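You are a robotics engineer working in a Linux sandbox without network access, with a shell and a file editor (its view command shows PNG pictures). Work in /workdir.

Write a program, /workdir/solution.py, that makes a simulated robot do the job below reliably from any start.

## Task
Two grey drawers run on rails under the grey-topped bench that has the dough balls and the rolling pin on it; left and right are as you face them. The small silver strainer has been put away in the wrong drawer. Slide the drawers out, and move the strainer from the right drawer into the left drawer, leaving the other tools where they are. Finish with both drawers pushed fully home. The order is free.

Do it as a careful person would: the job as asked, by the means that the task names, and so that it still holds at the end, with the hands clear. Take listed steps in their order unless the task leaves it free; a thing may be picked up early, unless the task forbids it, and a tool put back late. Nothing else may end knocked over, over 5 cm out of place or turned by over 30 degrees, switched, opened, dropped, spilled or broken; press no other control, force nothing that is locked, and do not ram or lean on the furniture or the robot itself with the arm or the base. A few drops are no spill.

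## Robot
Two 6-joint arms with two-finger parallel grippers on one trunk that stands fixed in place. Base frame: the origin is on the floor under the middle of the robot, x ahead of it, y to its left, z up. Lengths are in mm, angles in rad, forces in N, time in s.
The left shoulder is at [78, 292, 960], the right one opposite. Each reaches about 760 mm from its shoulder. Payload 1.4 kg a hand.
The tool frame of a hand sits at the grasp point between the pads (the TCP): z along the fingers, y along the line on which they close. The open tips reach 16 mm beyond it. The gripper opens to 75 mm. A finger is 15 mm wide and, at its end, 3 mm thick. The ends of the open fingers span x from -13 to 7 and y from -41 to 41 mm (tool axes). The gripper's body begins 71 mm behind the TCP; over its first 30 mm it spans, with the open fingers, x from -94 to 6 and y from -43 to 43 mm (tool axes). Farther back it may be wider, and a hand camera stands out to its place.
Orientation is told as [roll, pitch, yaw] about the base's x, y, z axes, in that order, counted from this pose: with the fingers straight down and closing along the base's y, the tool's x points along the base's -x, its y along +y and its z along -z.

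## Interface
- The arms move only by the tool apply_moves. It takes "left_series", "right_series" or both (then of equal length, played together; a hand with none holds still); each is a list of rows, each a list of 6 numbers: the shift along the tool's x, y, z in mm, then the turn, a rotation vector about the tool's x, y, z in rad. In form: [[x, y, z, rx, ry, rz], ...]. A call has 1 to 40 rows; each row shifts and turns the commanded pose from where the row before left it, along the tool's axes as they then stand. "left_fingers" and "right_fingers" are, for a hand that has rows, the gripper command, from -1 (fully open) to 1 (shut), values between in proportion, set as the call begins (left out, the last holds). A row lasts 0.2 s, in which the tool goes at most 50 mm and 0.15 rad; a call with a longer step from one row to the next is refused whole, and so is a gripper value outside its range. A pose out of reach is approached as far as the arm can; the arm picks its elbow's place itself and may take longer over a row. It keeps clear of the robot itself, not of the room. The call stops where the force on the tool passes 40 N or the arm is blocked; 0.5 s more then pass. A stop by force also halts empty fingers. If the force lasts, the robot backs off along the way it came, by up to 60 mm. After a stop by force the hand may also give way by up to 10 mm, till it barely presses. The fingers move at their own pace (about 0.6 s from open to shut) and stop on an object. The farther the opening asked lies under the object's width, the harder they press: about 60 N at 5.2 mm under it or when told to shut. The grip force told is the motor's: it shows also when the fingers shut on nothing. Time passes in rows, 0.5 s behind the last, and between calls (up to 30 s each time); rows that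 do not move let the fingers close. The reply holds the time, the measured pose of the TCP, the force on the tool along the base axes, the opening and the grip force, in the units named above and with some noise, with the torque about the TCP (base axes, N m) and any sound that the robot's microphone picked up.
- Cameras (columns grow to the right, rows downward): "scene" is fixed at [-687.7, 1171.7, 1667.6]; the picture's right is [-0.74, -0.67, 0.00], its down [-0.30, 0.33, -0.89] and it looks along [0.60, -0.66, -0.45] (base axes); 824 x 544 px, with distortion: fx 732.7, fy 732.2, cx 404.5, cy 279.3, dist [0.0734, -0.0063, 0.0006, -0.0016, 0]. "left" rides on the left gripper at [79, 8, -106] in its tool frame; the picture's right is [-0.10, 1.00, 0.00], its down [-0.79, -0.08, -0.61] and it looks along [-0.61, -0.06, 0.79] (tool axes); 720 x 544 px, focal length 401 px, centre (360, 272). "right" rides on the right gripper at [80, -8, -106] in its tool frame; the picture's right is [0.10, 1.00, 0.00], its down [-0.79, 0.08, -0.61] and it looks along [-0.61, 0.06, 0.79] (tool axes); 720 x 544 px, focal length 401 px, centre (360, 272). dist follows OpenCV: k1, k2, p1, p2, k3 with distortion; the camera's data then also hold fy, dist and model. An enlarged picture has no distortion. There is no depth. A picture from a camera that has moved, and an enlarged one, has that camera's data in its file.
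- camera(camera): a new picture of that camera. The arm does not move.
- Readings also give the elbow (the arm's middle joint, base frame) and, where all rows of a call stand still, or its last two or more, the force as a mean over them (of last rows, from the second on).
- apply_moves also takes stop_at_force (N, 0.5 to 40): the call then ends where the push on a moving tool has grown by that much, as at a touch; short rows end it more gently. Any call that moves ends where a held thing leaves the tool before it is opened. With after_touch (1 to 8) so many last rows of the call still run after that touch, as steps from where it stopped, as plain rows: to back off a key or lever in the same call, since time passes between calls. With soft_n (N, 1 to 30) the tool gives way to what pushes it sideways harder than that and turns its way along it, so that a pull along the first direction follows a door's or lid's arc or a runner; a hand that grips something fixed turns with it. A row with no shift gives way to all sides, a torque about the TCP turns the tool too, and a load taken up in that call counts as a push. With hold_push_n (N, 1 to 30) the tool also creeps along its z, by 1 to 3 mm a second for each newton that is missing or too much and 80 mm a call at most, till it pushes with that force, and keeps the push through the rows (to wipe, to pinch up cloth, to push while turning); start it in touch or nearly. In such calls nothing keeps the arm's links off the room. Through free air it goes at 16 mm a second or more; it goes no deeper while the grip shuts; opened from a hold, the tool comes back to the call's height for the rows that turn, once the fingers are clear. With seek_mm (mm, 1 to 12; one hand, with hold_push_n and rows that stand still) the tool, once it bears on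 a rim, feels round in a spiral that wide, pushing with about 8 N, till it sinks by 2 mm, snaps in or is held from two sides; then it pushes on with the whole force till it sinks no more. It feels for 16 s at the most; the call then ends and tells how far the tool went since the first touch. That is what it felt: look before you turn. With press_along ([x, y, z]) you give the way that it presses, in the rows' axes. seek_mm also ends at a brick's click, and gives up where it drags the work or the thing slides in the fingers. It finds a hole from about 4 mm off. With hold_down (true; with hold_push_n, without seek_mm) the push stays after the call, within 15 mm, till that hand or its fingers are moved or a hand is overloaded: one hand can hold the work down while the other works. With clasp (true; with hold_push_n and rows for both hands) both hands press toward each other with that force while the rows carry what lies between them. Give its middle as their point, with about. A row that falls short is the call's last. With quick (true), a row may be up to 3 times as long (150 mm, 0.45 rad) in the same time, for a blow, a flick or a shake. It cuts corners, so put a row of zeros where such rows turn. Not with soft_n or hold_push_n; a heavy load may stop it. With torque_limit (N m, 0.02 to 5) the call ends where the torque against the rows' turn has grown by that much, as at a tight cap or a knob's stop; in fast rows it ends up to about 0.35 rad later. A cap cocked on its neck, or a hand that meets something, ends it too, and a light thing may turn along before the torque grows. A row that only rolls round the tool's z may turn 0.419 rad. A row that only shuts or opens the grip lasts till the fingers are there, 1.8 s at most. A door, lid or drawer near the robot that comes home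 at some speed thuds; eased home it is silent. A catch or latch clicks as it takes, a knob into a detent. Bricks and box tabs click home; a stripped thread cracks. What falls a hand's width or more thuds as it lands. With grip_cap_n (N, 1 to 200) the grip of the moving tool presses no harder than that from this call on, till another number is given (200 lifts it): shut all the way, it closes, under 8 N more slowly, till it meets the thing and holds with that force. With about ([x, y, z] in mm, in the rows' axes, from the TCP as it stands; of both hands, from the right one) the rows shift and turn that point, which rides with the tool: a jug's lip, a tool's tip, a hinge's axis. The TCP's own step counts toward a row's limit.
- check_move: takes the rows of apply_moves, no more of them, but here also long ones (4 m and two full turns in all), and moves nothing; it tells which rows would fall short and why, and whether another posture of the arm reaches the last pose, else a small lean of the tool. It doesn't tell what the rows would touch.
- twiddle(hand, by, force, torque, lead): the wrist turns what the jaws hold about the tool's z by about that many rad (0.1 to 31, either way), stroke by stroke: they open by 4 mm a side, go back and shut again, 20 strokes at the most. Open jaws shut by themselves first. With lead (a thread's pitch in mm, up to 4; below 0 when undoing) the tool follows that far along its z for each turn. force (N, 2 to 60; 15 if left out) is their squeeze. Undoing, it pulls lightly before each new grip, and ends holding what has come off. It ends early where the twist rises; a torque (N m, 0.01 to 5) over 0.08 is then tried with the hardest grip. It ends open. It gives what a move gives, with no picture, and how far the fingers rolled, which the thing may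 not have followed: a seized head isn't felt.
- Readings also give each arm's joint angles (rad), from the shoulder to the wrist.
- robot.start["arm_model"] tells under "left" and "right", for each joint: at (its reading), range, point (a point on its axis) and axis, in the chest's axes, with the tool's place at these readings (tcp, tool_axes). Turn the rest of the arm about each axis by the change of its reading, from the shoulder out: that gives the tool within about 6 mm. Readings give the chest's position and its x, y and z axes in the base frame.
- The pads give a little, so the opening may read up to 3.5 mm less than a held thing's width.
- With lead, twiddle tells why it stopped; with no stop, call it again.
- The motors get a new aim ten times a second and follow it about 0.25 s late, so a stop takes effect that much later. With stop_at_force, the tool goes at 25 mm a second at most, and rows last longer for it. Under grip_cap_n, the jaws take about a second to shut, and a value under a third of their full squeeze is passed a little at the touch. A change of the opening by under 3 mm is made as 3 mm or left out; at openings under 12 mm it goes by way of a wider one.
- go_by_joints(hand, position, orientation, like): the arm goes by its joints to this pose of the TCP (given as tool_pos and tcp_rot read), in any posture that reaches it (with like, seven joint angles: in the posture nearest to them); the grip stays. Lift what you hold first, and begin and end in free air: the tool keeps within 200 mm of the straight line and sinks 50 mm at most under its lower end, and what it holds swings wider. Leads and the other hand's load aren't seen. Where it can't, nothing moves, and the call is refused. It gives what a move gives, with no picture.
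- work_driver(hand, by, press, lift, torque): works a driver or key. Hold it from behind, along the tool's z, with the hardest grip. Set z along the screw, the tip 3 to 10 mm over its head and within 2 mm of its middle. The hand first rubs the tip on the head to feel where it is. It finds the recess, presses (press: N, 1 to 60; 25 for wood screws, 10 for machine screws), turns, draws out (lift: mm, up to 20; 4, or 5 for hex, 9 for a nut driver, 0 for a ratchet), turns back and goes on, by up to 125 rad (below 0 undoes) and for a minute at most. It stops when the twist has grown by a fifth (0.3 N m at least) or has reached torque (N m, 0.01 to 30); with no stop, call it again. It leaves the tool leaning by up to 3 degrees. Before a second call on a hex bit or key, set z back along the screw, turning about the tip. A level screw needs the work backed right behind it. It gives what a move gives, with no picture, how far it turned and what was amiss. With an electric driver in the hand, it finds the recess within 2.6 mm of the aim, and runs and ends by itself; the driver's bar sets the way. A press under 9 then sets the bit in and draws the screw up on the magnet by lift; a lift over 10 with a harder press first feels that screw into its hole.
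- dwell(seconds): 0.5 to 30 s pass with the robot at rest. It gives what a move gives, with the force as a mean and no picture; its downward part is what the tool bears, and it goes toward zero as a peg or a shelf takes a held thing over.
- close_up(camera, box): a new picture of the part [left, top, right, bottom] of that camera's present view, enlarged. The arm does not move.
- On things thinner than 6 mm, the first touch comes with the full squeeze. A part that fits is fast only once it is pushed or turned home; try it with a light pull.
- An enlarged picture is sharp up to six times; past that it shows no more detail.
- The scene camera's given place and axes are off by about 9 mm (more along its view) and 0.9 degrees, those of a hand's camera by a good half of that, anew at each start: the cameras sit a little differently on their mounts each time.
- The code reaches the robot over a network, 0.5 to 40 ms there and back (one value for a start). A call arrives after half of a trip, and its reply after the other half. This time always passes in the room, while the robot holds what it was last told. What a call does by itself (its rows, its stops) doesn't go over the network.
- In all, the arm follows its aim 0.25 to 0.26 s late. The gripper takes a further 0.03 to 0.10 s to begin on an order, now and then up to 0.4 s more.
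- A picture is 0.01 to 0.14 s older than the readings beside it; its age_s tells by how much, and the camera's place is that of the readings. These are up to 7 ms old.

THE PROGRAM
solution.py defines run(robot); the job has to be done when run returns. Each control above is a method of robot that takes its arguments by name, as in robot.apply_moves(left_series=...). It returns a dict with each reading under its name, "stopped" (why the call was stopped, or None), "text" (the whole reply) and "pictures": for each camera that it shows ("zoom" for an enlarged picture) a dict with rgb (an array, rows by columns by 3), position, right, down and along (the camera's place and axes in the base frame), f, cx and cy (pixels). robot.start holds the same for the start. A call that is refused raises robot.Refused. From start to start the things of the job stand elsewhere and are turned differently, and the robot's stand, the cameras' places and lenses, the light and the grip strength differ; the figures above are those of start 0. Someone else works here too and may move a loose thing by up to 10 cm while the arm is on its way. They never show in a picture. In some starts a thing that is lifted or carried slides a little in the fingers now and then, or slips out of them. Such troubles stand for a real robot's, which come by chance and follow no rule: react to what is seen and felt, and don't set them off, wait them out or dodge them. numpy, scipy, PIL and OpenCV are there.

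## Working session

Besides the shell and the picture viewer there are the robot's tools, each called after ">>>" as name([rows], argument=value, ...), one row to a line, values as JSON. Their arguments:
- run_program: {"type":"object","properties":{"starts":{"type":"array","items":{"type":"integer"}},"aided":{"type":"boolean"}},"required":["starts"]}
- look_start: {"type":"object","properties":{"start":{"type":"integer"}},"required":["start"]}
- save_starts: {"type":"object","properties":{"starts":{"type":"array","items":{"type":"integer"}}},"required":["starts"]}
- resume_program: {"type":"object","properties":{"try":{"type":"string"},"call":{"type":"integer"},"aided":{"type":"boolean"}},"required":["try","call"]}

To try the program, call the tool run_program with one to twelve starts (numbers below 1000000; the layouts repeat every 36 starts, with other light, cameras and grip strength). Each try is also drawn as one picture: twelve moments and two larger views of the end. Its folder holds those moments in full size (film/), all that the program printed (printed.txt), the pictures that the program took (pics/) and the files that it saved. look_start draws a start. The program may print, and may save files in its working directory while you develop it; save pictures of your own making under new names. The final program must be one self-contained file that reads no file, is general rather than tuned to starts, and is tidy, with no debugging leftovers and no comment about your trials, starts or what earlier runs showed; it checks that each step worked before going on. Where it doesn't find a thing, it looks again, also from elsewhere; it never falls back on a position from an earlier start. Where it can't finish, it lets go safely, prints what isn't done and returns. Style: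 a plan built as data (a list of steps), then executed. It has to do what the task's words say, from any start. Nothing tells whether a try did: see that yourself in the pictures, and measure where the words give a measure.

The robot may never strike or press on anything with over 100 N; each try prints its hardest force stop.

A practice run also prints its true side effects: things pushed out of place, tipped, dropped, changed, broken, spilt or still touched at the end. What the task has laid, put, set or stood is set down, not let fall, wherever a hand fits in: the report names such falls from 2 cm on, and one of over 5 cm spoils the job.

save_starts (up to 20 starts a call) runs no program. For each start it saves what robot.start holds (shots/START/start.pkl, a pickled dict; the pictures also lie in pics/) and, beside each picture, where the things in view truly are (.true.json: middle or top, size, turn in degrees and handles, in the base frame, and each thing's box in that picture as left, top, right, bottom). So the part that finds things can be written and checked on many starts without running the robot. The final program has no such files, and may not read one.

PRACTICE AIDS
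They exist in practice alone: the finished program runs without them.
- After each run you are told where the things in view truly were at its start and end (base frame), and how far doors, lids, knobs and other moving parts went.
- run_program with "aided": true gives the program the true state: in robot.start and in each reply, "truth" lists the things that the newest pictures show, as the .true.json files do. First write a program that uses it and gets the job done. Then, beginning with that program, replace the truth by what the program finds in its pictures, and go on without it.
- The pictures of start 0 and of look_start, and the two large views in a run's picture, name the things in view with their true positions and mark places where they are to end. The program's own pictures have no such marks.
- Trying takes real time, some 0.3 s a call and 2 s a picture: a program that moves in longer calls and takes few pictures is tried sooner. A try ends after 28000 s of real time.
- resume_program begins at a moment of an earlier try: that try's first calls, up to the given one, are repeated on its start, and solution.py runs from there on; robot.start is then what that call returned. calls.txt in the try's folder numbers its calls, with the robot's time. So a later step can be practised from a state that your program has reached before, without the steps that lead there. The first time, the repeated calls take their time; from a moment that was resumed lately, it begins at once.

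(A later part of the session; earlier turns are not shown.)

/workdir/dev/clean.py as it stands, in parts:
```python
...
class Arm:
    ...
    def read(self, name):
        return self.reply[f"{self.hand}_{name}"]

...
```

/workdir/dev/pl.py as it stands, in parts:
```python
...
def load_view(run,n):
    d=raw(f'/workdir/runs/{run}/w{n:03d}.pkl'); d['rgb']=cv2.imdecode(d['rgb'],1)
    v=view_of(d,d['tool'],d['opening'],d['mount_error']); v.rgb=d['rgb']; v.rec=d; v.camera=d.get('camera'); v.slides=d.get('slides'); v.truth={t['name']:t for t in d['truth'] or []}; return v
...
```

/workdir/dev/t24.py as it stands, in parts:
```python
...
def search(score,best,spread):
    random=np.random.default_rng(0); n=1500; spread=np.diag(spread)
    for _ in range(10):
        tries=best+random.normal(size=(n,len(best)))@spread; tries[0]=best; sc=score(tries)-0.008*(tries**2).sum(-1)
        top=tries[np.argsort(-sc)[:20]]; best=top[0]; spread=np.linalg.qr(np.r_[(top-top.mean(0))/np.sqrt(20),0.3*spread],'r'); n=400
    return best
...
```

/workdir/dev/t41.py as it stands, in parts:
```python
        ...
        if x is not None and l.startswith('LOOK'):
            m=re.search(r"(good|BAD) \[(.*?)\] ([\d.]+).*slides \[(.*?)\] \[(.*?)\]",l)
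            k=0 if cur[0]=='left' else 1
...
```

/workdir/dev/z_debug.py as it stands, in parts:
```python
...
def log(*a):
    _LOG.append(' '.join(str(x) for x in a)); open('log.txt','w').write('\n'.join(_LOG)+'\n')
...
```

>>> run_program(starts=[1105,1076,1064,1046,110,1100,1080,1081,1083,1085,1086,1087], aided=true)

```text
start 1105: the program ran to its end; ended at 462 s after 514 calls; force stops 0; side effects: none; picture: runs/030_start1105/film.png
truly, at the start (base frame, mm): right shaping bench drawer middle [790.0, -180.0, 723.0], slid to 0.0 (shut 0.0, open 320.0); left shaping bench drawer middle [790.0, 180.0, 723.0], slid to 0.0 (shut 0.0, open 320.0)
truly, at the end (base frame, mm): right shaping bench drawer middle [790.0, -180.0, 723.0], slid to 0.1 (shut 0.0, open 320.0); left shaping bench drawer middle [790.0, 180.0, 723.0], slid to 0.0 (shut 0.0, open 320.0); tea strainer middle [886.0, 225.0, 720.0], turned -2.0 degrees
truly, parts that move: right shaping bench drawer slides from 0 (shut) to 320 (open) mm: 0 at the start, 0 to 316.5 on the way, 0.1 at the end; left shaping bench drawer slides from 0 (shut) to 320 (open) mm: 0 at the start, 0 to 303.5 on the way, 0 at the end
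All steps are done.

start 1076: the program ran to its end; ended at 562 s after 517 calls; force stops 0; side effects: none; picture: runs/030_start1076/film.png
truly, at the start (base frame, mm): right shaping bench drawer middle [790.0, -180.0, 723.0], slid to 0.0 (shut 0.0, open 320.0); left shaping bench drawer middle [790.0, 180.0, 723.0], slid to 0.0 (shut 0.0, open 320.0)
truly, at the end (base frame, mm): right shaping bench drawer middle [790.0, -180.0, 723.0], slid to 0.0 (shut 0.0, open 320.0); left shaping bench drawer middle [790.0, 180.0, 723.0], slid to 0.0 (shut 0.0, open 320.0)
truly, parts that move: right shaping bench drawer slides from 0 (shut) to 320 (open) mm: 0 at the start, 0 to 304.7 on the way, 0 at the end; left shaping bench drawer slides from 0 (shut) to 320 (open) mm: 0 at the start, 0 to 303.9 on the way, 0 at the end
The strainer was set down in the left drawer, but can't be made out there.
All steps are done.

start 1064: the program ran to its end; ended at 459 s after 492 calls; force stops 0; side effects: none; picture: runs/030_start1064/film.png
truly, at the start (base frame, mm): right shaping bench drawer middle [840.0, -230.0, 723.0], slid to 0.0 (shut 0.0, open 320.0); left shaping bench drawer middle [840.0, 130.0, 723.0], slid to 0.0 (shut 0.0, open 320.0)
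truly, at the end (base frame, mm): right shaping bench drawer middle [840.0, -230.0, 723.0], slid to 0.0 (shut 0.0, open 320.0); left shaping bench drawer middle [840.0, 130.0, 723.0], slid to 0.0 (shut 0.0, open 320.0); tea strainer middle [823.0, 195.0, 720.0], turned 2.0 degrees
truly, parts that move: right shaping bench drawer slides from 0 (shut) to 320 (open) mm: 0 at the start, 0 to 315.9 on the way, 0 at the end; left shaping bench drawer slides from 0 (shut) to 320 (open) mm: 0 at the start, 0 to 316.4 on the way, 0 at the end
All steps are done.

start 1046: the program ran to its end; ended at 429 s after 458 calls; force stops 0; side effects: none; picture: runs/030_start1046/film.png
truly, at the start (base frame, mm): right shaping bench drawer middle [827.0, 360.0, 723.0], slid to 0.0 (shut 0.0, open 320.0); left shaping bench drawer middle [573.0, 615.0, 723.0], slid to 0.0 (shut 0.0, open 320.0); dough ball middle [721.0, 509.0, 899.0]; rolling pin middle [431.0, 686.0, 908.0], turned -45.0 degrees
truly, at the end (base frame, mm): right shaping bench drawer middle [827.0, 360.0, 723.0], slid to 0.0 (shut 0.0, open 320.0); left shaping bench drawer middle [573.0, 615.0, 723.0], slid to 0.0 (shut 0.0, open 320.0); rolling pin middle [431.0, 686.0, 908.0], turned -45.0 degrees
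truly, parts that move: right shaping bench drawer slides from 0 (shut) to 320 (open) mm: 0 at the start, 0 to 310.4 on the way, 0 at the end; left shaping bench drawer slides from 0 (shut) to 320 (open) mm: 0 at the start, 0 to 251.4 on the way, 0 at the end
All steps are done.

start 110: the program ran to its end; ended at 410 s after 456 calls; force stops 0; side effects: none; picture: runs/030_start110/film.png
truly, at the start (base frame, mm): right shaping bench drawer middle [827.0, 360.0, 723.0], slid to 0.0 (shut 0.0, open 320.0); left shaping bench drawer middle [573.0, 615.0, 723.0], slid to 0.0 (shut 0.0, open 320.0); dough ball middle [721.0, 509.0, 899.0]; rolling pin middle [431.0, 686.0, 908.0], turned -45.0 degrees
truly, at the end (base frame, mm): right shaping bench drawer middle [827.0, 360.0, 723.0], slid to 0.0 (shut 0.0, open 320.0); left shaping bench drawer middle [573.0, 615.0, 723.0], slid to 0.0 (shut 0.0, open 320.0); rolling pin middle [431.0, 686.0, 908.0], turned -45.0 degrees
truly, parts that move: right shaping bench drawer slides from 0 (shut) to 320 (open) mm: 0 at the start, 0 to 309.1 on the way, 0 at the end; left shaping bench drawer slides from 0 (shut) to 320 (open) mm: 0 at the start, 0 to 248.8 on the way, 0 at the end
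All steps are done.

start 1100: the program ran to its end; ended at 611 s after 652 calls; force stops 0; side effects: none; picture: runs/030_start1100/film.png
truly, at the start (base frame, mm): right shaping bench drawer middle [840.0, -230.0, 723.0], slid to 0.0 (shut 0.0, open 320.0); left shaping bench drawer middle [840.0, 130.0, 723.0], slid to 0.0 (shut 0.0, open 320.0)
truly, at the end (base frame, mm): right shaping bench drawer middle [840.0, -230.0, 723.0], slid to 0.0 (shut 0.0, open 320.0); left shaping bench drawer middle [840.0, 130.0, 723.0], slid to 0.0 (shut 0.0, open 320.0)
truly, parts that move: right shaping bench drawer slides from 0 (shut) to 320 (open) mm: 0 at the start, 0 to 318.3 on the way, 0 at the end; left shaping bench drawer slides from 0 (shut) to 320 (open) mm: 0 at the start, 0 to 315.1 on the way, 0 at the end
All steps are done.

start 1080: the program ran to its end; ended at 494 s after 545 calls; force stops 0; side effects: none; picture: runs/030_start1080/film.png
truly, at the start (base frame, mm): right shaping bench drawer middle [740.0, -130.0, 723.0], slid to 0.0 (shut 0.0, open 320.0); left shaping bench drawer middle [740.0, 230.0, 723.0], slid to 0.0 (shut 0.0, open 320.0)
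truly, at the end (base frame, mm): right shaping bench drawer middle [740.0, -130.0, 723.0], slid to 0.0 (shut 0.0, open 320.0); left shaping bench drawer middle [740.0, 230.0, 723.0], slid to 0.1 (shut 0.0, open 320.0); tea strainer middle [830.0, 276.0, 720.0], turned 10.0 degrees; rolling pin middle [690.0, 380.0, 908.0], turned -90.0 degrees
truly, parts that move: right shaping bench drawer slides from 0 (shut) to 320 (open) mm: 0 at the start, 0 to 309.3 on the way, 0 at the end; left shaping bench drawer slides from 0 (shut) to 320 (open) mm: 0 at the start, 0 to 312.9 on the way, 0.1 at the end
All steps are done.

start 1081: the program ran to its end; ended at 654 s after 668 calls; force stops 0; side effects: none; picture: runs/030_start1081/film.png
truly, at the start (base frame, mm): right shaping bench drawer middle [790.0, -180.0, 723.0], slid to 0.0 (shut 0.0, open 320.0); left shaping bench drawer middle [790.0, 180.0, 723.0], slid to 0.0 (shut 0.0, open 320.0); tea strainer middle [841.0, -180.0, 720.0], turned -178.0 degrees; rolling pin middle [740.0, 330.0, 908.0], turned -90.0 degrees; flour bowl middle [800.0, -280.0, 915.0], turned -180.0 degrees
truly, at the end (base frame, mm): right shaping bench drawer middle [790.0, -180.0, 723.0], slid to 0.0 (shut 0.0, open 320.0); left shaping bench drawer middle [790.0, 180.0, 723.0], slid to 0.0 (shut 0.0, open 320.0)
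truly, parts that move: right shaping bench drawer slides from 0 (shut) to 320 (open) mm: 0 at the start, 0 to 315 on the way, 0 at the end; left shaping bench drawer slides from 0 (shut) to 320 (open) mm: 0 at the start, 0 to 313.3 on the way, 0 at the end
All steps are done.

start 1083: the program ran to its end; ended at 485 s after 525 calls; force stops 0; side effects: none; picture: runs/030_start1083/film.png
truly, at the start (base frame, mm): right shaping bench drawer middle [740.0, -130.0, 723.0], slid to 0.0 (shut 0.0, open 320.0); left shaping bench drawer middle [740.0, 230.0, 723.0], slid to 0.0 (shut 0.0, open 320.0)
truly, at the end (base frame, mm): right shaping bench drawer middle [740.0, -130.0, 723.0], slid to 0.0 (shut 0.0, open 320.0); left shaping bench drawer middle [740.0, 230.0, 723.0], slid to 0.0 (shut 0.0, open 320.0); rolling pin middle [690.0, 380.0, 908.0], turned -90.0 degrees
truly, parts that move: right shaping bench drawer slides from 0 (shut) to 320 (open) mm: 0 at the start, 0 to 306.6 on the way, 0 at the end; left shaping bench drawer slides from 0 (shut) to 320 (open) mm: 0 at the start, 0 to 316.4 on the way, 0 at the end
All steps are done.

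start 1085: the program ran to its end; ended at 448 s after 467 calls; force stops 0; side effects: none; picture: runs/030_start1085/film.png
truly, at the start (base frame, mm): right shaping bench drawer middle [790.0, -80.0, 723.0], slid to 0.0 (shut 0.0, open 320.0); left shaping bench drawer middle [790.0, 280.0, 723.0], slid to 0.0 (shut 0.0, open 320.0); tea strainer middle [825.0, -75.0, 720.0], turned 3.0 degrees; rolling pin middle [740.0, 430.0, 908.0], turned -90.0 degrees; flour bowl middle [800.0, -180.0, 915.0], turned -180.0 degrees
truly, at the end (base frame, mm): right shaping bench drawer middle [790.0, -80.0, 723.0], slid to 0.0 (shut 0.0, open 320.0); left shaping bench drawer middle [790.0, 280.0, 723.0], slid to 0.0 (shut 0.0, open 320.0); tea strainer middle [832.0, 335.0, 720.0], turned 3.0 degrees
truly, parts that move: right shaping bench drawer slides from 0 (shut) to 320 (open) mm: 0 at the start, 0 to 318.2 on the way, 0 at the end; left shaping bench drawer slides from 0 (shut) to 320 (open) mm: 0 at the start, 0 to 312.7 on the way, 0 at the end
All steps are done.

start 1086: the program ran to its end; ended at 616 s after 673 calls; force stops 0; side effects: none; picture: runs/030_start1086/film.png
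truly, at the start (base frame, mm): right shaping bench drawer middle [740.0, -180.0, 723.0], slid to 0.0 (shut 0.0, open 320.0); left shaping bench drawer middle [740.0, 180.0, 723.0], slid to 0.0 (shut 0.0, open 320.0); rolling pin middle [690.0, 330.0, 908.0], turned -90.0 degrees; flour bowl middle [750.0, -280.0, 915.0], turned -180.0 degrees; pastry brush middle [820.0, 400.0, 886.0], turned -100.0 degrees
truly, at the end (base frame, mm): right shaping bench drawer middle [740.0, -180.0, 723.0], slid to 0.0 (shut 0.0, open 320.0); left shaping bench drawer middle [740.0, 180.0, 723.0], slid to 0.0 (shut 0.0, open 320.0); tea strainer middle [781.0, 234.0, 720.0], turned -10.0 degrees; rolling pin middle [690.0, 330.0, 908.0], turned -90.0 degrees
truly, parts that move: right shaping bench drawer slides from 0 (shut) to 320 (open) mm: 0 at the start, 0 to 311.6 on the way, 0 at the end; left shaping bench drawer slides from 0 (shut) to 320 (open) mm: 0 at the start, 0 to 311.9 on the way, 0 at the end
All steps are done.

start 1087: the program ran to its end; ended at 482 s after 533 calls; force stops 0; side effects: none; picture: runs/030_start1087/film.png
truly, at the start (base frame, mm): right shaping bench drawer middle [790.0, -130.0, 723.0], slid to 0.0 (shut 0.0, open 320.0); left shaping bench drawer middle [790.0, 230.0, 723.0], slid to 0.0 (shut 0.0, open 320.0); tea strainer middle [890.0, -82.0, 720.0], turned 174.0 degrees; rolling pin middle [740.0, 380.0, 908.0], turned -90.0 degrees; flour bowl middle [800.0, -230.0, 915.0], turned -180.0 degrees
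truly, at the end (base frame, mm): right shaping bench drawer middle [790.0, -130.0, 723.0], slid to 0.0 (shut 0.0, open 320.0); left shaping bench drawer middle [790.0, 230.0, 723.0], slid to 0.0 (shut 0.0, open 320.0); tea strainer middle [862.0, 288.0, 720.0], turned 175.0 degrees
truly, parts that move: right shaping bench drawer slides from 0 (shut) to 320 (open) mm: 0 at the start, 0 to 320 on the way, 0 at the end; left shaping bench drawer slides from 0 (shut) to 320 (open) mm: 0 at the start, 0 to 317.9 on the way, 0 at the end
All steps are done.
```

```bash
cd /workdir; for k in 1105 1076 1064 1046 110 1100 1080 1081 1083 1085 1086 1087; do echo "== $k"; grep -E "^TRANSFER|TROUBLE|EXTRA" runs/030_start$k/log.txt | cut -c1-230; grep "^LOOK" runs/030_start$k/log.txt | grep -E "\] -?[0-9.]+ [0-9]+ \[" | tail -1 | sed 's/.*slides//' ; done
```

```text
== 1105
TRANSFER 2.29 left width 14 [-78.    0.8   5.7] z [ 5.7 -1.1 -8.1] out [-75.   0.  70.] to [ 20. 228. 730.] 0 in [-85.   0.  70.] 19.0s
 [-0.1  0.4] [0.0, 0.1] [886.0, 225.0, 720.0] -2.0 3 [694.0, 745.0]
== 1076
TRANSFER 3.09 left width 14 [-78.    2.3   5.2] z [ 5.7 -3.3 -7.5] out [-75.   0.  70.] to [ 20. 228. 730.] 2 in [-85.   0.  70.] 18.6s
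  l 468.8 6 [  0.6 179.9 748.6] lag [-14.7  -0.1   2.2] [1.4 1.7 2.5] F [-18.9   1.5  10.1] op 11.2 58.8 EXTRA ['heard: thud']
 [  0.5 112.5] [0.0, 111.8] [881.0, 223.0, 720.0] 14.0 77 [672.0, 769.0]
== 1064
TRANSFER 4.40 right width 14 [-77.5  -0.8   6. ] z [ 5.   1.2 -8.6] out [-75.   0.  70.] to [-112.8  236.   731. ] 0 in [ 0.  0. 55.] 18.6s
  r 444.8 4 [  -2.4 -179.6  751.3] lag [-7.8  1.2  5.7] [-0.4  0.7 -0.6] F [-16.7  -2.3   8.9] op 11.2 54.2 EXTRA ['heard: thud']
 [  0.8 317.8] [0.0, 315.9] [823.0, 195.0, 720.0] 2.0 3 [694.0, 745.0]
== 1046
TRANSFER 2.83 left width 14 [-59.    0.9   6.3] z [ 4.2 -1.3 -9. ] out [-50.   0.  70.] to [-144.6  276.   730. ] 82 in [ 0.  0. 70.] 17.9s
  l 413.9 4 [   2.9 -175.3  749.1] lag [-9.1 -0.   3.3] [1.  1.8 1.6] F [-16.9   0.5   7.1] op 11.8 54.7 EXTRA ['heard: thud']
 [ 1.  -0.5] [0.0, 0.0] [494.0, 587.0, 721.0] 133.0 15 [689.0, 754.0]
== 110
TRANSFER 3.59 left width 14 [-59.    1.7   6.1] z [ 4.2 -2.5 -8.7] out [-75.   0.  70.] to [-150.4   68.   730. ] -80 in [ 0.  0. 70.] 20.0s
  l 348.3 5 [ -0.5 179.4 749.6] lag [-7.8 -7.8  2.2] [0.2 0.4 0.8] F [-10.7  -9.3   9.7] op 11.2 54.8 EXTRA ['heard: thud']
  l 394.8 7 [  -0.1 -180.6  749.1] lag [-16.9 -13.5   3.6] [0.8 3.5 1.7] F [-21.9  -3.   11.3] op 12.0 55.0 EXTRA ['heard: thud']
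 [0.7 1.1] [0.0, 0.0] [565.0, 515.0, 720.0] -29.0 3 [694.0, 745.0]
== 1100
TRANSFER 4.81 right width 14 [-60.    0.    5.7] z [ 5.7  0.  -8.2] out [-75.   0.  70.] to [-211.1 -140.   730. ] 100 in [ 0.  0. 70.] 17.0s
TRANSFER 4.61 right width 4 [ 12.  -30.7   3.9] z [-1.8 -0.7 -9.8] out [-25.   0.  55.] to [-200.3  116.   730. ] 177 in [ 0.  0. 70.] 26.0s
  r 597.8 4 [   0.  -180.   753.3] lag [-8.9  0.8  8.1] [-1.   1.5 -0.9] F [-23.8  -1.8  13.1] op 11.5 53.9 EXTRA ['heard: thud']
 [  0.6 319.7] [0.0, 318.3] [840.0, 84.0, 720.0] -169.0 3 [694.0, 745.0]
== 1080
TRANSFER 1.78 left width 14 [-59.5   0.8   6. ] z [ 5.  -1.2 -8.6] out [-75.   0.  70.] to [ -7.6 236.  730. ] 10 in [-50.   0.  70.] 10.8s
  r 479.3 6 [   1.5 -179.7  749.8] lag [-13.8   0.2   2.9] [-1.5  0.9 -1.6] F [-15.6  -2.9   8.8] op 11.5 60.2 EXTRA ['heard: thud']
 [ 2.9 -0.3] [0.1, 0.0] [830.0, 276.0, 720.0] 10.0 3 [694.0, 745.0]
== 1081
TRANSFER 2.98 right width 14 [-51.5  -0.    5.4] z [-6.4  0.  -7.7] out [ 0.  0. 70.] to [-161.3 -140.   730. ] 130 in [-25.   0.  55.] 20.9s
TRANSFER 1.64 left width 14 [-50.3  -0.    4. ] z [-8.2  0.  -5.7] out [ 0.  0. 70.] to [-87.1 236.  730. ] 180 in [-50.   0.  70.] 10.9s
 [  1.2 316.1] [0.0, 315.0] [902.0, 236.0, 720.0] 180.0 3 [694.0, 745.0]
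== 1083
  r 70.7 6 [-310.3 -175.4  748.6] lag [45.   4.5  3.5] [ 0.2 -8.6  0.2] F [14.5 -2.5 -5.6] op 11.4 55.2 EXTRA ["right hand out of reach, approached as far as the arm can: row 5 (row 5: the arm would meet the robot's body; short by
TRANSFER 4.86 left width 4 [ 14.3 -30.5   2.5] z [-7.7 -1.4 -6.3] out [-85.   0.  70.] to [-185.  252.  731.] 170 in [ 0.  0. 70.] 22.3s
  r 470.3 7 [  -0.8 -180.5  749.8] lag [-17.   -0.6   2.7] [-1.9  0.5 -2.5] F [-20.1  -4.   12.1] op 11.4 54.7 EXTRA ['heard: thud']
 [  1.7 153.1] [0.0, 149.6] [754.0, 286.0, 721.0] 165.0 13 [690.0, 752.0]
== 1085
TRANSFER 1.83 left width 14 [-56.    1.9   6.7] z [ 0.  -2.8 -9.6] out [-25.   0.  70.] to [-55. 236. 730.] 0 in [ 0.  0. 70.] 8.4s
  l 354.0 7 [ -1.2 182.3 748.2] lag [-16.9   2.5   2.1] [1.2 3.  2.2] F [-17.5  -1.3  10.7] op 10.9 55.2 EXTRA ['heard: thud']
 [ 0.4 -0.2] [0.0, 0.0] [832.0, 335.0, 720.0] 3.0 3 [694.0, 745.0]
== 1086
TRANSFER 3.15 right width 14 [-56.   0.   7.] z [  0.   0. -10.] out [ 0.  0. 70.] to [-188.6 -196.   730. ] -80 in [ 0.  0. 70.] 23.4s
TRANSFER 2.01 left width 14 [-56.6   0.    7. ] z [  0.9   0.  -10. ] out [ 0.  0. 70.] to [-51.1 228.  730. ] -10 in [ 0.  0. 55.] 25.9s
 [-0.   0.8] [0.0, 0.0] [781.0, 234.0, 720.0] -10.0 3 [693.0, 748.0]
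== 1087
TRANSFER 2.22 left width 14 [-50.3  -1.1   3.9] z [-8.2  1.6 -5.5] out [-50.   0.  70.] to [-122.7  236.   731. ] 180 in [ 0.  0. 70.] 21.6s
 [  1.9 320.3] [0.0, 320.0] [862.0, 288.0, 720.0] 175.0 3 [694.0, 745.0]
```

```bash
cd /workdir && awk '/^TRANSFER/{f=1} f' runs/030_start1076/log.txt | cut -c1-200 | grep -v "follow miss" | head -120
```

```text
TRANSFER 3.09 left width 14 [-78.    2.3   5.2] z [ 5.7 -3.3 -7.5] out [-75.   0.  70.] to [ 20. 228. 730.] 2 in [-85.   0.  70.] 18.6s
  r 163.6 0 [-209.3 -247.4  925.4] lag [-1.2 -0.5 -0.3] [ 0.   0.2 -0.1] F [-3.3 -0.8 -0.9] op 75.0 0.0
  r 167.7 16 [-352.7 -426.9 1029.7] lag [-0.3  1.7 -0.4] [ 0.2 -0.2 -0.3] F [-4.9  3.6 -3.2] op 75.0 0.2
  l 168.5 0 [-348.7  428.8 1032.1] lag [1.4 0.5 0.8] [ 0.1 -0.2  0. ] F [0.3 1.  1.4] op 74.5 0.1
  l 172.0 14 [-142.   229.7  860.9] lag [-0.1  2.7  4.8] [-0.1 -0.2 -0.1] F [-1.5  1.4  0.7] op 74.5 0.1
LOOK 19 left good [0, 0, 135] 0.89 0.89 corr [-6.  -1.4  2. ] [ 1.   0.8 -0.4] off [ 3.6 -2.  -3.2] slides [305.  305.8] [303.9, 304.7] [618.0, -123.0, 720.0] 7.0 3 [694.0, 745.0]
  l 173.4 0 [-147.9  228.8  862.9] lag [0.1 0.4 0. ] [0.1 0.  0. ] F [-0.4 -0.4 -0.1] op 74.5 0.0
  l 176.9 14 [-110.6 -123.9  834.9] lag [1.6 0.5 6.2] [-0.6 -0.5 -0.2] F [ 2.6 -2.4  0.6] op 74.5 0.0
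LOOK 20 left good [0, 0, 92] 0.76 0.84 corr [-1.1  5.8 -7.2] [1.6 0.1 2.4] off [ 4.7 -7.9  3.9] slides [305.  305.8] [303.9, 304.7] [618.0, -123.0, 720.0] 7.0 3 [694.0, 745.0]
  l 179.0 4 [-111.5 -117.9  826.3] lag [1.8 0.7 4.7] [-0.5 -0.3 -0.3] F [-2.5  3.2  0.6] op 36.6 0.0
  l 179.9 2 [-112.1 -118.5  817.8] lag [1.4 1.7 6.1] [-0.1 -0.3 -0.3] F [-3.3  3.9  1.5] op 36.6 0.0
  l 180.8 2 [-112.1 -120.3  808.4] lag [1.3 2.1 7.4] [-0.3 -0.3 -0.1] F [ 1.7 -0.5  1.6] op 36.6 0.0
  l 181.8 2 [-112.8 -122.4  794.3] lag [0.6 2.2 4.3] [-0.1  0.2 -0.5] F [-9.5 10.9  1.2] op 36.6 0.0
  l 182.7 2 [-113.1 -123.5  785.7] lag [0.1 2.9 4.1] [ 0.   0.3 -0.4] F [-5.5  6.   0.6] op 36.6 0.0
PEEK 21 [-0.5 -3.8  1.6] [-0.  -2.  -1.5] 0.61 0.72 [303.9, 304.7] [618.0, -123.0, 720.0] 7.0 3 [694.0, 745.0]
  SIGHT True [0.1 1.8 1. ]
  l 184.0 2 [-103.  -125.7  783.8] lag [-0.8 -0.7  4.8] [-0.4  0.1 -0.1] F [-7.3  7.8 -0.2] op 36.6 0.0
  l 185.2 3 [ -92.8 -127.1  783.9] lag [-1.9 -3.9  8.8] [-0.8 -0.1 -0.4] F [-2.3  1.1  2.5] op 36.6 0.1
  l 186.3 3 [ -82.1 -124.8  777.2] lag [-2.9 -4.   8.3] [-0.7  0.1 -0.2] F [-6.1  5.2  2.5] op 36.6 0.0
  l 187.4 3 [ -70.1 -123.5  771.8] lag [-2.7 -3.4  7.2] [-0.8  0.2 -0.1] F [-5.4  4.4  1.3] op 36.6 0.2
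  l 188.3 2 [ -60.3 -122.8  766.3] lag [-3.9 -2.5  4.9] [-0.1  0.4 -0.2] F [-7.4  6.   2.9] op 36.6 0.1
  l 189.2 2 [ -46.9 -124.8  764.7] lag [-2.2 -3.7  5.3] [-0.5  0.  -0. ] F [-11.2   8.7   3.1] op 36.6 0.1
  l 190.2 2 [ -36.1 -123.8  761.6] lag [-1.5 -2.8  5.4] [-0.4 -0.  -0.1] F [-12.2  10.4   3.7] op 36.6 0.1
PEEK 22 [3.2 1.5 2.3] [ 1.   0.1 -2.5] 0.68 0.76 [303.9, 304.7] [618.0, -123.0, 720.0] 7.0 3 [694.0, 745.0]
  SIGHT True [-3.  -5.  -2.3]
  l 191.4 1 [ -36.1 -125.2  758.7] lag [-0.5 -3.6  2.3] [-0.3 -0.2  0.1] F [ 8.9 -7.7 -2.2] op 36.6 0.1
  l 192.3 2 [ -35.  -125.4  757.4] lag [ 1.3 -4.3  9.3] [-0.7 -0.7  0.1] F [ 0.3 -1.7  2.8] op 36.6 0.1
  l 193.5 3 [ -37.  -123.6  742. ] lag [ 0.5 -3.1  7.6] [-0.4 -0.4  0.2] F [-7.7  5.7  3.8] op 36.6 0.0
  l 194.4 2 [ -38.9 -122.1  726.7] lag [-1.3 -1.1  2.9] [-0.   0.2  0.1] F [-8.1  5.8  3.3] op 36.6 0.0
  l 195.3 2 [ -37.2 -123.3  721.3] lag [-0.6 -0.9  5. ] [-0.2 -0.1  0.1] F [-5.   4.   2.5] op 36.6 0.0
  l 196.2 2 [ -35.4 -125.6  716.8] lag [ 1.2 -2.5 10.9] [-0.5 -0.4  0.2] F [-7.4  5.9  3.9] op 36.6 0.1
  l 199.1 4 [ -33.3 -127.8  716.3] lag [ 3.3 -4.7 10.4] [-1.  -1.1 -0. ] F [ 1.2 -1.4  1.3] op 2.2 36.7
  l 199.8 0 [ -33.  -128.7  717. ] lag [ 0.3 -0.9  0.7] [-0.1 -0.1  0. ] F [ 0.4 -0.8 -0.7] op 2.2 36.8
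  l 200.7 2 [ -36.2 -126.6  717.4] lag [ -1.9   0.1 -10.1] [ 0.1  0.  -0.1] F [ 0.3  0.2 -2.4] op 2.2 36.4
  l 202.0 3 [ -38.8 -125.   730.4] lag [ -4.7   1.3 -14.8] [ 0.7  0.8 -0.1] F [-4.3  4.2 -0.8] op 2.2 36.4
  l 203.1 3 [ -37.7 -122.2  744.3] lag [ -4.8   3.9 -17.5] [0.9 1.2 0.1] F [-5.9  5.1 -1.3] op 2.2 36.7
  l 204.3 3 [ -37.2 -123.3  760.9] lag [ -4.2   3.7 -15.8] [ 1.   1.4 -0.1] F [-3.8  2.7 -1.7] op 2.2 36.7
  l 205.2 2 [ -45.4 -122.9  765.5] lag [ -1.7   4.3 -14.9] [ 1.1  1.  -0. ] F [-3.7  4.1 -1. ] op 2.2 36.5
  l 206.3 3 [ -57.5 -121.7  767.1] lag [ -1.6   6.  -16.5] [1.2 1.2 0.2] F [ 8.5 -6.  -3.8] op 2.2 36.4
  l 207.4 3 [ -69.3 -123.2  773.1] lag [ -2.    5.8 -14.9] [ 1.1  0.9 -0.1] F [ 9.2 -7.  -3.5] op 2.2 37.0
  l 208.3 2 [ -78.4 -124.1  778.4] lag [ -0.4   5.4 -12.6] [0.9 1.  0.1] F [-3.9  4.  -0.7] op 2.2 36.2
  l 209.3 2 [ -90.9 -122.5  781.9] lag [ -1.2   7.  -11.2] [1.3 1.  0.1] F [-6.9  6.9  0.5] op 2.2 36.6
  l 210.3 2 [-100.8 -125.   781.5] lag [ -0.5   5.7 -13.8] [1.1 0.5 0. ] F [11.9 -9.7 -3.5] op 2.2 36.5
  l 211.4 3 [-111.3 -124.7  788. ] lag [  0.1   5.7 -11.9] [1.2 0.6 0.3] F [ 7.3 -5.5 -2. ] op 2.2 36.0
  l 212.3 2 [-112.9 -124.6  795.3] lag [ -1.3   5.7 -14.8] [1.5 1.  0.3] F [10.1 -8.6 -2.6] op 2.2 36.4
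  l 213.3 2 [-113.5 -124.1  804. ] lag [ -2.5   6.2 -18. ] [1.6 1.1 0.3] F [ 2.9 -2.1 -3. ] op 2.2 36.8
  l 214.4 3 [-111.9 -125.7  817.6] lag [ -1.8   4.8 -17.3] [1.6 1.1 0.2] F [-0.4  1.7 -1.8] op 2.2 36.6
  l 215.3 2 [-112.5 -124.8  828. ] lag [ -2.1   4.9 -17.7] [1.6 1.1 0.1] F [-0.9  1.2 -2.2] op 2.2 36.8
  l 216.2 2 [-123.5 -104.   835.6] lag [ -1.9   0.1 -10.9] [0.8 1.1 0.1] F [ 7.9 -8.5 -1.5] op 2.2 36.6
  l 217.5 3 [-136.3  -74.7  832.2] lag [ -3.4   1.  -11.1] [0.8 1.2 0.2] F [ 8.  -8.  -1.9] op 2.2 36.7
  l 218.4 2 [-147.3  -49.1  832.6] lag [ -3.9   0.5 -10.1] [0.9 0.9 0. ] F [ 7.1 -6.7 -2.8] op 2.2 37.0
  l 219.3 2 [-156.1  -23.3  834.2] lag [-2.2  0.3 -8.1] [1.1 1.  0.4] F [ 6.3 -5.2 -1.9] op 2.2 36.6
  l 220.2 2 [-167.8    2.7  834.6] lag [-1.9  0.4 -6.9] [1.  1.1 0.3] F [ 4.9 -4.  -1.6] op 2.2 36.7
  l 221.1 2 [-180.6   28.7  834.7] lag [-3.   0.7 -6.2] [1.  0.9 0.1] F [ 4.2 -4.  -1.7] op 2.2 36.8
  l 222.2 2 [-191.5   53.7  833.6] lag [-3.2  0.4 -7.3] [ 1.  1. -0.] F [ 1.8 -2.6 -1.2] op 2.2 37.0
  l 223.1 2 [-182.4   77.   838.6] lag [-0.5 -1.4 -4.3] [0.2 0.2 0. ] F [ 3.8 -1.9 -1.2] op 2.2 36.5
  l 224.0 2 [-177.8  102.9  837.9] lag [-0.9 -1.8 -5.2] [ 0.3  0.4 -0. ] F [-2.7 -0.1 -1.5] op 2.2 36.8
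  l 224.9 2 [-174.9  130.6  835.9] lag [-4.1  0.1 -9. ] [0.6 0.9 0.1] F [-3.4  1.1 -1.5] op 2.2 36.4
  l 225.9 2 [-166.6  155.2  842. ] lag [-4.1  0.5 -7.1] [0.5 1.  0. ] F [-0.9 -0.8 -1.4] op 2.2 36.9
  l 226.8 2 [-158.6  179.6  846.4] lag [-3.3  0.4 -4.5] [0.4 0.6 0.3] F [-0.5 -0.7 -1.1] op 2.2 36.6
  l 227.7 2 [-150.2  204.1  851.5] lag [-1.2 -0.1  0.2] [ 0.4 -0.2 -0. ] F [-0.9 -0.9 -0.7] op 2.2 36.3
  l 228.6 2 [-146.2  228.2  851. ] lag [-2.3 -1.3  1.2] [ 0.2 -0.2  0.2] F [-3.6  0.4  0. ] op 2.2 36.6
  l 229.6 2 [-142.9  229.2  843.5] lag [ 0.9 -0.7  5.1] [ 0.2 -0.5  0.1] F [ 0.3 -1.2  2.2] op 2.2 36.4
  l 230.7 3 [-144.8  229.5  829.5] lag [ 0.9 -0.4  4.7] [ 0.3 -0.4  0.2] F [-0.8  0.4  2.1] op 2.2 36.3
  l 231.8 3 [-145.4  229.2  817.2] lag [ 1.  -0.7  4.5] [ 0.3 -0.4  0.2] F [-0.6 -0.2  0.9] op 2.2 36.6
  l 232.7 2 [-146.3  229.7  805.7] lag [ 0.4 -0.6  4.4] [ 0.3 -0.4  0.2] F [ 0.1 -0.4  0.9] op 2.2 36.6
  l 233.7 2 [-138.7  229.8  800.1] lag [-2.7 -0.5  2. ] [ 0.3 -0.2  0.2] F [-5.4  0.3  1.3] op 2.2 36.7
  l 234.8 3 [-125.4  229.3  797.5] lag [-1.9 -0.9  1. ] [ 0.3 -0.4  0.2] F [-6.8 -0.2  1.2] op 2.2 36.5
  l 235.7 2 [-113.6  228.5  796.4] lag [-1.1 -1.9  1.9] [ 0.3 -0.4  0.2] F [-4.7 -0.2  0.8] op 2.2 36.6
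  l 236.6 2 [-104.2  229.8  793.2] lag [-1.9 -1.3  1.9] [ 0.3 -0.4  0.2] F [-4.4 -0.2  1.4] op 2.2 36.4
  l 237.5 2 [-92.9 230.  789.8] lag [-1.6 -1.   1.6] [ 0.3 -0.4  0.2] F [-9.2 -0.2  1.5] op 2.2 36.4
  l 238.5 2 [-81.4 230.1 787. ] lag [-0.8 -0.7  1.8] [ 0.3 -0.4  0.2] F [-7.2 -0.4  0.8] op 2.2 36.1
  l 239.4 2 [-71.3 230.2 784.4] lag [-0.8 -0.3  2.4] [ 0.3 -0.4  0.3] F [-5.3  0.   0.2] op 2.2 37.2
  l 240.3 2 [-59.9 230.  781.8] lag [ 0.1 -0.2  3.3] [ 0.3 -0.4  0.1] F [-8.1 -0.7  0.9] op 2.2 36.7
  l 241.2 2 [-59.3 230.  772.3] lag [ 0.9 -0.1  5.3] [ 0.4 -0.3  0.2] F [-0.5 -0.3  1.8] op 2.2 36.2
  l 242.3 3 [-59. 230. 760.] lag [2.  0.  5.7] [ 0.3 -0.5  0.2] F [ 0.1 -0.2  2.2] op 2.2 36.0
  l 243.5 3 [-59.6 229.9 749. ] lag [2.5 0.1 6.8] [ 0.3 -0.6  0.2] F [ 0.  -1.   2.6] op 2.2 36.3
  l 244.6 3 [-59.7 229.8 737.1] lag [3.3 0.1 7.4] [ 0.3 -0.7  0.2] F [-0.1 -1.4  1.3] op 2.2 36.6
  l 245.3 0 [-59.4 229.4 737.3] lag [ 0.3 -0.4  0.2] [ 0.1 -0.2  0.1] F [ 1.6 -0.3 -1.2] op 2.2 36.4
  l 246.8 4 [-59.4 229.3 737.1] lag [ 0.3 -0.5  0. ] [ 0.1 -0.1  0.1] F [ 0.2 -0.9 -0.3] op 26.2 0.1
  l 247.8 2 [-66.1 229.8 739.8] lag [ -5.9  -0.1 -11.8] [0.2 1.3 0.1] F [-4.3  0.  -1. ] op 26.2 0.0
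  l 248.9 3 [-62.2 229.4 761.9] lag [ -5.2  -0.4 -11.3] [0.3 1.  0.1] F [-0.6 -1.1 -3.6] op 26.2 0.1
  l 249.8 2 [-61.5 230.4 779.5] lag [ -5.    0.4 -10.8] [ 0.4  1.2 -0.1] F [-2.7 -0.2 -2.5] op 26.2 0.0
  l 250.7 2 [-74.8 231.  789.6] lag [-1.7  1.4 -6.4] [ 0.4  0.8 -0. ] F [ 7.  -0.2 -2.4] op 26.2 0.0
  l 251.6 2 [-92.7 229.9 792.6] lag [-0.7  1.2 -6. ] [ 0.2  0.9 -0.1] F [ 5.1  0.6 -1.8] op 26.2 0.1
  l 252.6 2 [-112.2  229.7  797.5] lag [-1.9  1.2 -4.9] [ 0.1  0.9 -0.1] F [ 6.   0.3 -1.5] op 26.2 0.1
  l 253.5 2 [-128.4  230.3  801.9] lag [-1.2  1.8 -4.4] [ 0.1  0.7 -0.1] F [ 5.4  1.  -1.2] op 26.2 0.1
  l 254.4 2 [-146.1  229.4  807.4] lag [-1.6  1.3 -3.1] [-0.1  0.8 -0.3] F [ 5.1  0.5 -1.1] op 26.2 0.1
  l 255.3 2 [-148.8  229.5  815.8] lag [-4.4  1.3 -7.7] [ 0.   1.  -0.2] F [-0.6  0.9 -4.7] op 26.2 0.2
  l 256.2 2 [-146.2  229.1  833. ] lag [-3.5  0.8 -6.8] [-0.   0.8 -0.2] F [ 1.8  1.1 -2.9] op 26.2 0.1
  l 257.2 2 [-145.9  229.1  846.3] lag [-3.4  0.5 -7.9] [-0.   0.8 -0.2] F [-0.6  0.9 -2.4] op 26.2 0.1
  l 258.3 0 [-145.9  229.4  846.1] lag [ 0.   0.3 -0.2] [-0.  -0.   0.1] F [ 0.8  0.2 -0.2] op 26.2 0.0
  l 260.4 7 [-236.1  182.6  925.7] lag [-0.4  2.6 -6.2] [-0.   0.9 -0.2] F [-3.3  1.6 -3.4] op 26.2 0.1
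  l 262.1 4 [-235.7  182.6  926.1] lag [ 0.   2.6 -5.8] [ 0.1  0.8 -0.1] F [-1.   0.4 -1.3] op 75.0 0.2
LOOK 23 left good [55, 2, 122] 0.97 0.97 corr [ 7.7 -3.3  5.9] [-1.2  0.5 -3. ] off [-0.2 -1.4 -0.7] slides [305.3 305.8] [303.9, 304.7] [577.0, 223.0, 720.0] 14.0 77 [672.0, 769.0]
  l 263.8 0 [-227.8  179.6  931.9] lag [ 0.1  0.3 -0.1] [-0.  -0.   0.1] F [-0.2  0.3  0.3] op 75.0 0.1
  l 265.9 7 [-229.   252.6  931.4] lag [ 2.4 -0.2 -2.4] [0.4 0.  0.2] F [ 4.3 -0.9  0. ] op 75.0 0.0
LOOK 24 left good [96, 19, 88] 0.82 0.83 corr [ 1.1 -2.1 -0.4] [-0.1  0.4  0.2] off [-1.3  0.8 -0.3] slides [304.3 305.8] [303.9, 304.7] [577.0, 223.0, 720.0] 14.0 77 [672.0, 769.0]
  l 267.5 0 [-227.9  250.1  930.7] lag [ 0.  -0.4 -0.3] [-0.   0.  -0.1] F [ 0.5 -0.2  0.1] op 75.0 0.0
  l 272.1 19 [-142.6  187.7  940.6] lag [-1.1 -0.   0.9] [ 0.3 -0.5 -0.2] F [ 0.  -0.2 -0.3] op 75.0 0.0
LOOK 25 left good [18, 0, 102] 0.78 0.84 corr [-0.3  2.2  1.7] [-0.   0.3  0.4] off [-1.  -1.4 -2. ] slides [304.3 305.8] [303.9, 304.7] [577.0, 223.0, 720.0] 14.0 77 [672.0, 769.0]
  l 273.4 0 [-142.8  189.5  942.4] lag [ 0.1 -0.4  0.1] [ 0.1 -0.1 -0.1] F [-0.8 -0.1  1. ] op 75.0 0.0
  l 275.4 6 [-224.   123.2  950.7] lag [ 3.2  0.3 -2.1] [-0.2  0.3 -0.2] F [ 5.  -1.5  0.6] op 75.0 0.0
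LOOK 26 left good [101, 0, 107] 0.89 0.88 corr [ 1.8  2.4 -1.1] [ 0.4 -0.2 -0.4] off [-2.8 -3.8 -0.9] slides [304.1 305.8] [303.9, 304.7] [577.0, 223.0, 720.0] 14.0 77 [672.0, 769.0]
STRAINER [23, 24, 25, 26] [ -4.4 223.6 729.7] 0 [13.2  0.6 55.8] [-0.3  0.3] 0.36 0.37 3.3s
STRAINER [23, 24, 25, 26] [ 12.3 226.9 697.9] 3 [  0.2  -0.6 -57.3] [ 0.1 -0. ] 0.35 0.36 2.4s
  l 283.1 0 [-222.5  125.4  949.3] lag [-0.3 -0.1 -0.3] [-0.1  0.1 -0. ] F [-0.6  0.6 -0.2] op 75.0 0.1
  l 287.9 20 [-351.4  429.2 1030.9] lag [-1.1 -3.6  0. ] [-0.1 -0.3  0.2] F [-4.2 -4.6 -4.8] op 75.0 0.1
  r 288.6 0 [-351.6 -427.4 1029.7] lag [ 1.1 -0.5  0. ] [-0.1 -0.1  0.2] F [ 1.9 -0.7  1.3] op 75.0 0.1
  r 291.8 12 [-241.7 -183.3  958.4] lag [-1.6 -3.3  0.6] [-0.2 -0.3  0.2] F [-7.3 -2.6 -3.3] op 75.0 0.1
LOOK 27 right good [21, 73, 126] 0.86 0.86 corr [ 0.1 -4.3 -0.4] [ 0.1 -0.5  0.2] off [-2.4  2.   0.3] slides [304.1 305.9] [303.9, 304.7] [577.0, 223.0, 720.0] 14.0 77 [672.0, 769.0]
  r 293.4 0 [-241.6 -187.8  958.3] lag [ 0.1 -0.2  0.3] [-0.2 -0.1 -0. ] F [ 0.4 -0.4  1. ] op 75.0 0.1
  r 296.7 13 [-226.1 -126.   949.9] lag [ 1.8 -3.2 -2.8] [-0.5  0.6 -0.2] F [5.1 0.9 1.5] op 75.0 0.1
LOOK 28 right good [0, 93, 93] 0.81 0.81 corr [-1.9 -0.2  0.4] [ 0.1 -0.4 -0.2] off [-0.5  2.2 -0.2] slides [304.1 305.8] [303.9, 304.7] [577.0, 223.0, 720.0] 14.0 77 [672.0, 769.0]
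  r 298.1 0 [-228.2 -127.   949.2] lag [-0.1 -0.8 -1.2] [-0.1 -0.   0. ] F [-0.8 -0.1 -0.4] op 75.0 0.0
  r 301.5 13 [-169.4 -178.4  931.7] lag [-1.1  1.6  1.9] [ 0.3 -0.1 -0.1] F [0.7 1.3 1. ] op 75.0 0.0
LOOK 29 right good [0, 0, 149] 0.84 0.84 corr [-1.2  3.3  0.8] [-0.7  0.7 -0. ] off [ 0.7 -1.2 -0.9] slides [304.1 305.8] [303.9, 304.7] [577.0, 223.0, 720.0] 14.0 77 [672.0, 769.0]
  r 302.9 0 [-170.7 -174.5  932.5] lag [-0.1  0.6  0.1] [0.2 0.1 0. ] F [ 0.4 -0.4  0. ] op 75.0 0.1
  r 305.3 8 [-208.7 -248.4  925.7] lag [ 1.7  1.4 -2.6] [-0.3  0.1  0.1] F [1.8 0.7 0. ] op 75.0 0.1
LOOK 30 right good [26, 89, 73] 0.83 0.83 corr [ 2.7  1.7 -0.6] [0.4 0.2 0.1] off [-2.  -2.8 -0.3] slides [304.2 305. ] [303.9, 304.7] [577.0, 223.0, 720.0] 14.0 77 [672.0, 769.0]
```

```bash
cd /workdir/dev && cat > t82.py <<'EOF'
import glob,re,numpy as np
rows=[]
for f in sorted(glob.glob('/workdir/runs/*/log.txt')):
    L=open(f).read().split('\n')
    idx=[i for i,l in enumerate(L) if l.startswith('TRANSFER') and 'width' in l]
    for a,b in zip(idx,idx[1:]+[len(L)]):
        m=re.search(r'width (\d+) \[(.*?)\] z \[(.*?)\]',L[a])
        if not m: continue
        w=int(m[1]); p=np.array(m[2].split(),float); z=np.array(m[3].split(),float)
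        ops=[]
        end=None
        for l in L[a:b]:
            mm=re.search(r'op ([-\d.]+) ([-\d.]+)',l)
            if mm and 25<float(mm[2])<48 : ops.append(float(mm[1]))
            if ops and end is None and l.startswith('LOOK'):
                m3=re.search(r'\] (-?[\d.]+) (\d+) \[([\d.]+), ([\d.]+)\]$',l)
                if m3: end=(int(m3[2]),float(m3[4]))
            if ops and l.startswith('STROKE'): break
        if ops and w==14 and z[2]<0:
            lean=np.degrees(np.arctan2(z[1],-z[2])); tilt=np.degrees(np.arcsin(z[0]/10))
            rows.append((abs(round(lean)),round(tilt),f[14:-8],round(p[0]),ops[0],ops[len(ops)//2],ops[-1],end))
rows.sort()
import collections
by=collections.defaultdict(list)
for r in rows: by[r[0]//4*4].append(r)
for k,v in by.items():
    print(k,len(v),'thin',sum(r[4]<6 for r in v), 'median %.1f'%np.median([r[4] for r in v]))
for r in rows:
    if r[4]<8 or r[5]<8 or r[0]>=20 or (r[7] and r[7][0]>30): print(r)
EOF
python3 t82.py
```

```text
0 39 thin 2 median 17.1
8 27 thin 0 median 17.1
16 15 thin 0 median 17.0
24 5 thin 1 median 16.6
(0, -10, '011_start74', -55, 0.0, 0.0, 0.0, (166, 743.0))
(0, 30, '023_start1020', -60, 0.0, 0.0, 0.0, (3, 745.0))
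(16, 20, '011_start74', -58, 16.7, 16.7, 0.0, (166, 743.0))
(24, -55, '018_start96', -50, 16.6, 16.5, 0.0, (161, 755.0))
(24, -55, '029_start1104', -50, 16.8, 16.8, 0.0, (0, 743.0))
(24, -50, '019_start100', -51, 16.6, 16.6, 16.6, (3, 745.0))
(24, 20, '017_start80', -58, 16.3, 16.3, 16.3, (16, 781.0))
(24, 35, '030_start1076', -78, 2.2, 2.2, 2.2, (77, 769.0))
```

```bash
cd /workdir/dev && cat > t83.py <<'EOF'
exec(open('pl.py').read())
ims=[load_view('030_start1076',n).rgb[...,::-1] for n in (22,24,25,26)]
cv2.imwrite('../pics/a.png',np.vstack([np.hstack(ims[:2]),np.hstack(ims[2:])]))
EOF
python3 t83.py; cat > t84.py <<'EOF'
src=open('t82.py').read()
src=src.replace("if ops and w==14 and z[2]<0:","if ops and (w!=14 or z[2]>0):").replace("rows.append((abs(round(lean)),","rows.append((w,")
src=src[:src.index("import collections")]
exec(src)
for r in rows: print(r[0],r[2],r[4:])
EOF
python3 t84.py
```

```text
3 009_start37 (4.3, 4.1, 2.7, (10, 759.0))
3 009_start36 (5.8, 5.8, 5.6, (8, 754.0))
3 009_start54 (3.4, 3.0, 3.8, (8, 748.0))
3 009_start38 (5.2, 5.2, 5.2, (7, 757.0))
4 023_start1023 (4.4, 4.4, 4.4, (15, 753.0))
4 029_start1109 (3.8, 2.6, 2.6, (7, 747.0))
4 030_start1083 (5.2, 5.2, 5.2, (13, 752.0))
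4 018_start87 (4.0, 4.0, 4.0, (3, 745.0))
4 019_start87 (4.4, 4.4, 4.2, (3, 745.0))
4 020_start111 (4.3, 4.1, 4.1, (3, 747.0))
4 022_start1011 (5.2, 5.2, 5.2, (12, 763.0))
4 029_start1104 (4.4, 4.1, 3.5, (3, 745.0))
4 011_start79 (3.1, 3.1, 3.1, (11, 751.0))
4 011_start93 (5.3, 5.1, 5.1, (3, 745.0))
4 017_start81 (4.8, 4.6, 4.6, (11, 770.0))
4 017_start83 (5.2, 4.4, 4.4, (3, 745.0))
4 019_start107 (3.3, 3.3, 3.0, (13, 760.0))
4 020_start117 (6.0, 5.1, 4.9, (3, 745.0))
4 020_start118 (5.4, 4.8, 4.8, (3, 745.0))
4 022_start1019 (4.8, 4.8, 4.8, (3, 745.0))
4 023_start1031 (3.5, 3.2, 3.2, (11, 750.0))
4 017_start71 (3.8, 3.1, 2.1, (8, 757.0))
4 017_start85 (3.0, 2.6, 3.0, (31, 813.0))
4 017_start86 (5.0, 5.0, 5.0, (16, 754.0))
4 018_start94 (5.0, 5.0, 5.0, (19, 756.0))
4 018_start98 (4.8, 4.8, 4.8, (18, 755.0))
4 018_start99 (4.5, 4.3, 4.3, (9, 749.0))
4 019_start101 (2.9, 2.9, 2.9, (15, 773.0))
4 019_start102 (4.8, 4.8, 4.8, (17, 755.0))
4 019_start99 (3.8, 3.8, 3.8, (9, 749.0))
4 020_start119 (5.1, 4.8, 5.1, (21, 790.0))
4 023_start1022 (5.0, 5.0, 5.0, (19, 756.0))
4 023_start1026 (5.0, 5.0, 4.9, (11, 768.0))
4 025_start1058 (4.9, 4.9, 4.9, (19, 756.0))
4 025_start1067 (4.5, 2.9, 2.8, (17, 756.0))
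4 025_start1079 (4.4, 4.4, 4.4, (19, 756.0))
4 027_start1058 (5.2, 5.2, 5.2, None)
4 028_start1058 (4.9, 4.5, 4.5, (3, 745.0))
4 029_start1097 (4.7, 4.7, 4.7, (16, 754.0))
4 011_start75 (3.2, 1.7, 2.0, (14, 772.0))
4 011_start95 (5.1, 5.1, 5.1, (18, 755.0))
4 020_start109 (2.5, 2.2, 2.2, (3, 745.0))
4 018_start91 (0.0, 0.0, 0.0, None)
4 028_start1058 (4.5, 4.5, 4.5, (17, 756.0))
4 029_start1108 (2.2, 2.0, 2.2, (20, 789.0))
4 030_start1100 (4.8, 4.4, 4.4, (3, 745.0))
4 029_start1098 (5.4, 5.4, 5.0, (15, 779.0))
4 018_start78 (2.6, 2.0, 2.0, (3, 745.0))
4 018_start80 (5.1, 5.1, 5.1, (5, 755.0))
4 020_start114 (2.2, 2.2, 2.2, (0, 743.0))
4 011_start103 (5.1, 4.7, 4.7, (22, 792.0))
4 018_start90 (3.6, 3.6, 3.6, (4, 754.0))
4 025_start1064 (5.3, 5.3, 6.5, (3, 745.0))
4 011_start92 (4.8, 4.8, 4.8, (13, 760.0))
14 016_start74 (17.5, 17.1, 17.1, (163, 753.0))
62 018_start96 (59.9, 59.9, 59.0, (163, 753.0))
62 015_start74 (61.2, 60.4, 59.3, (165, 748.0))
62 016_start74 (54.0, 0.0, 0.0, (166, 743.0))
```

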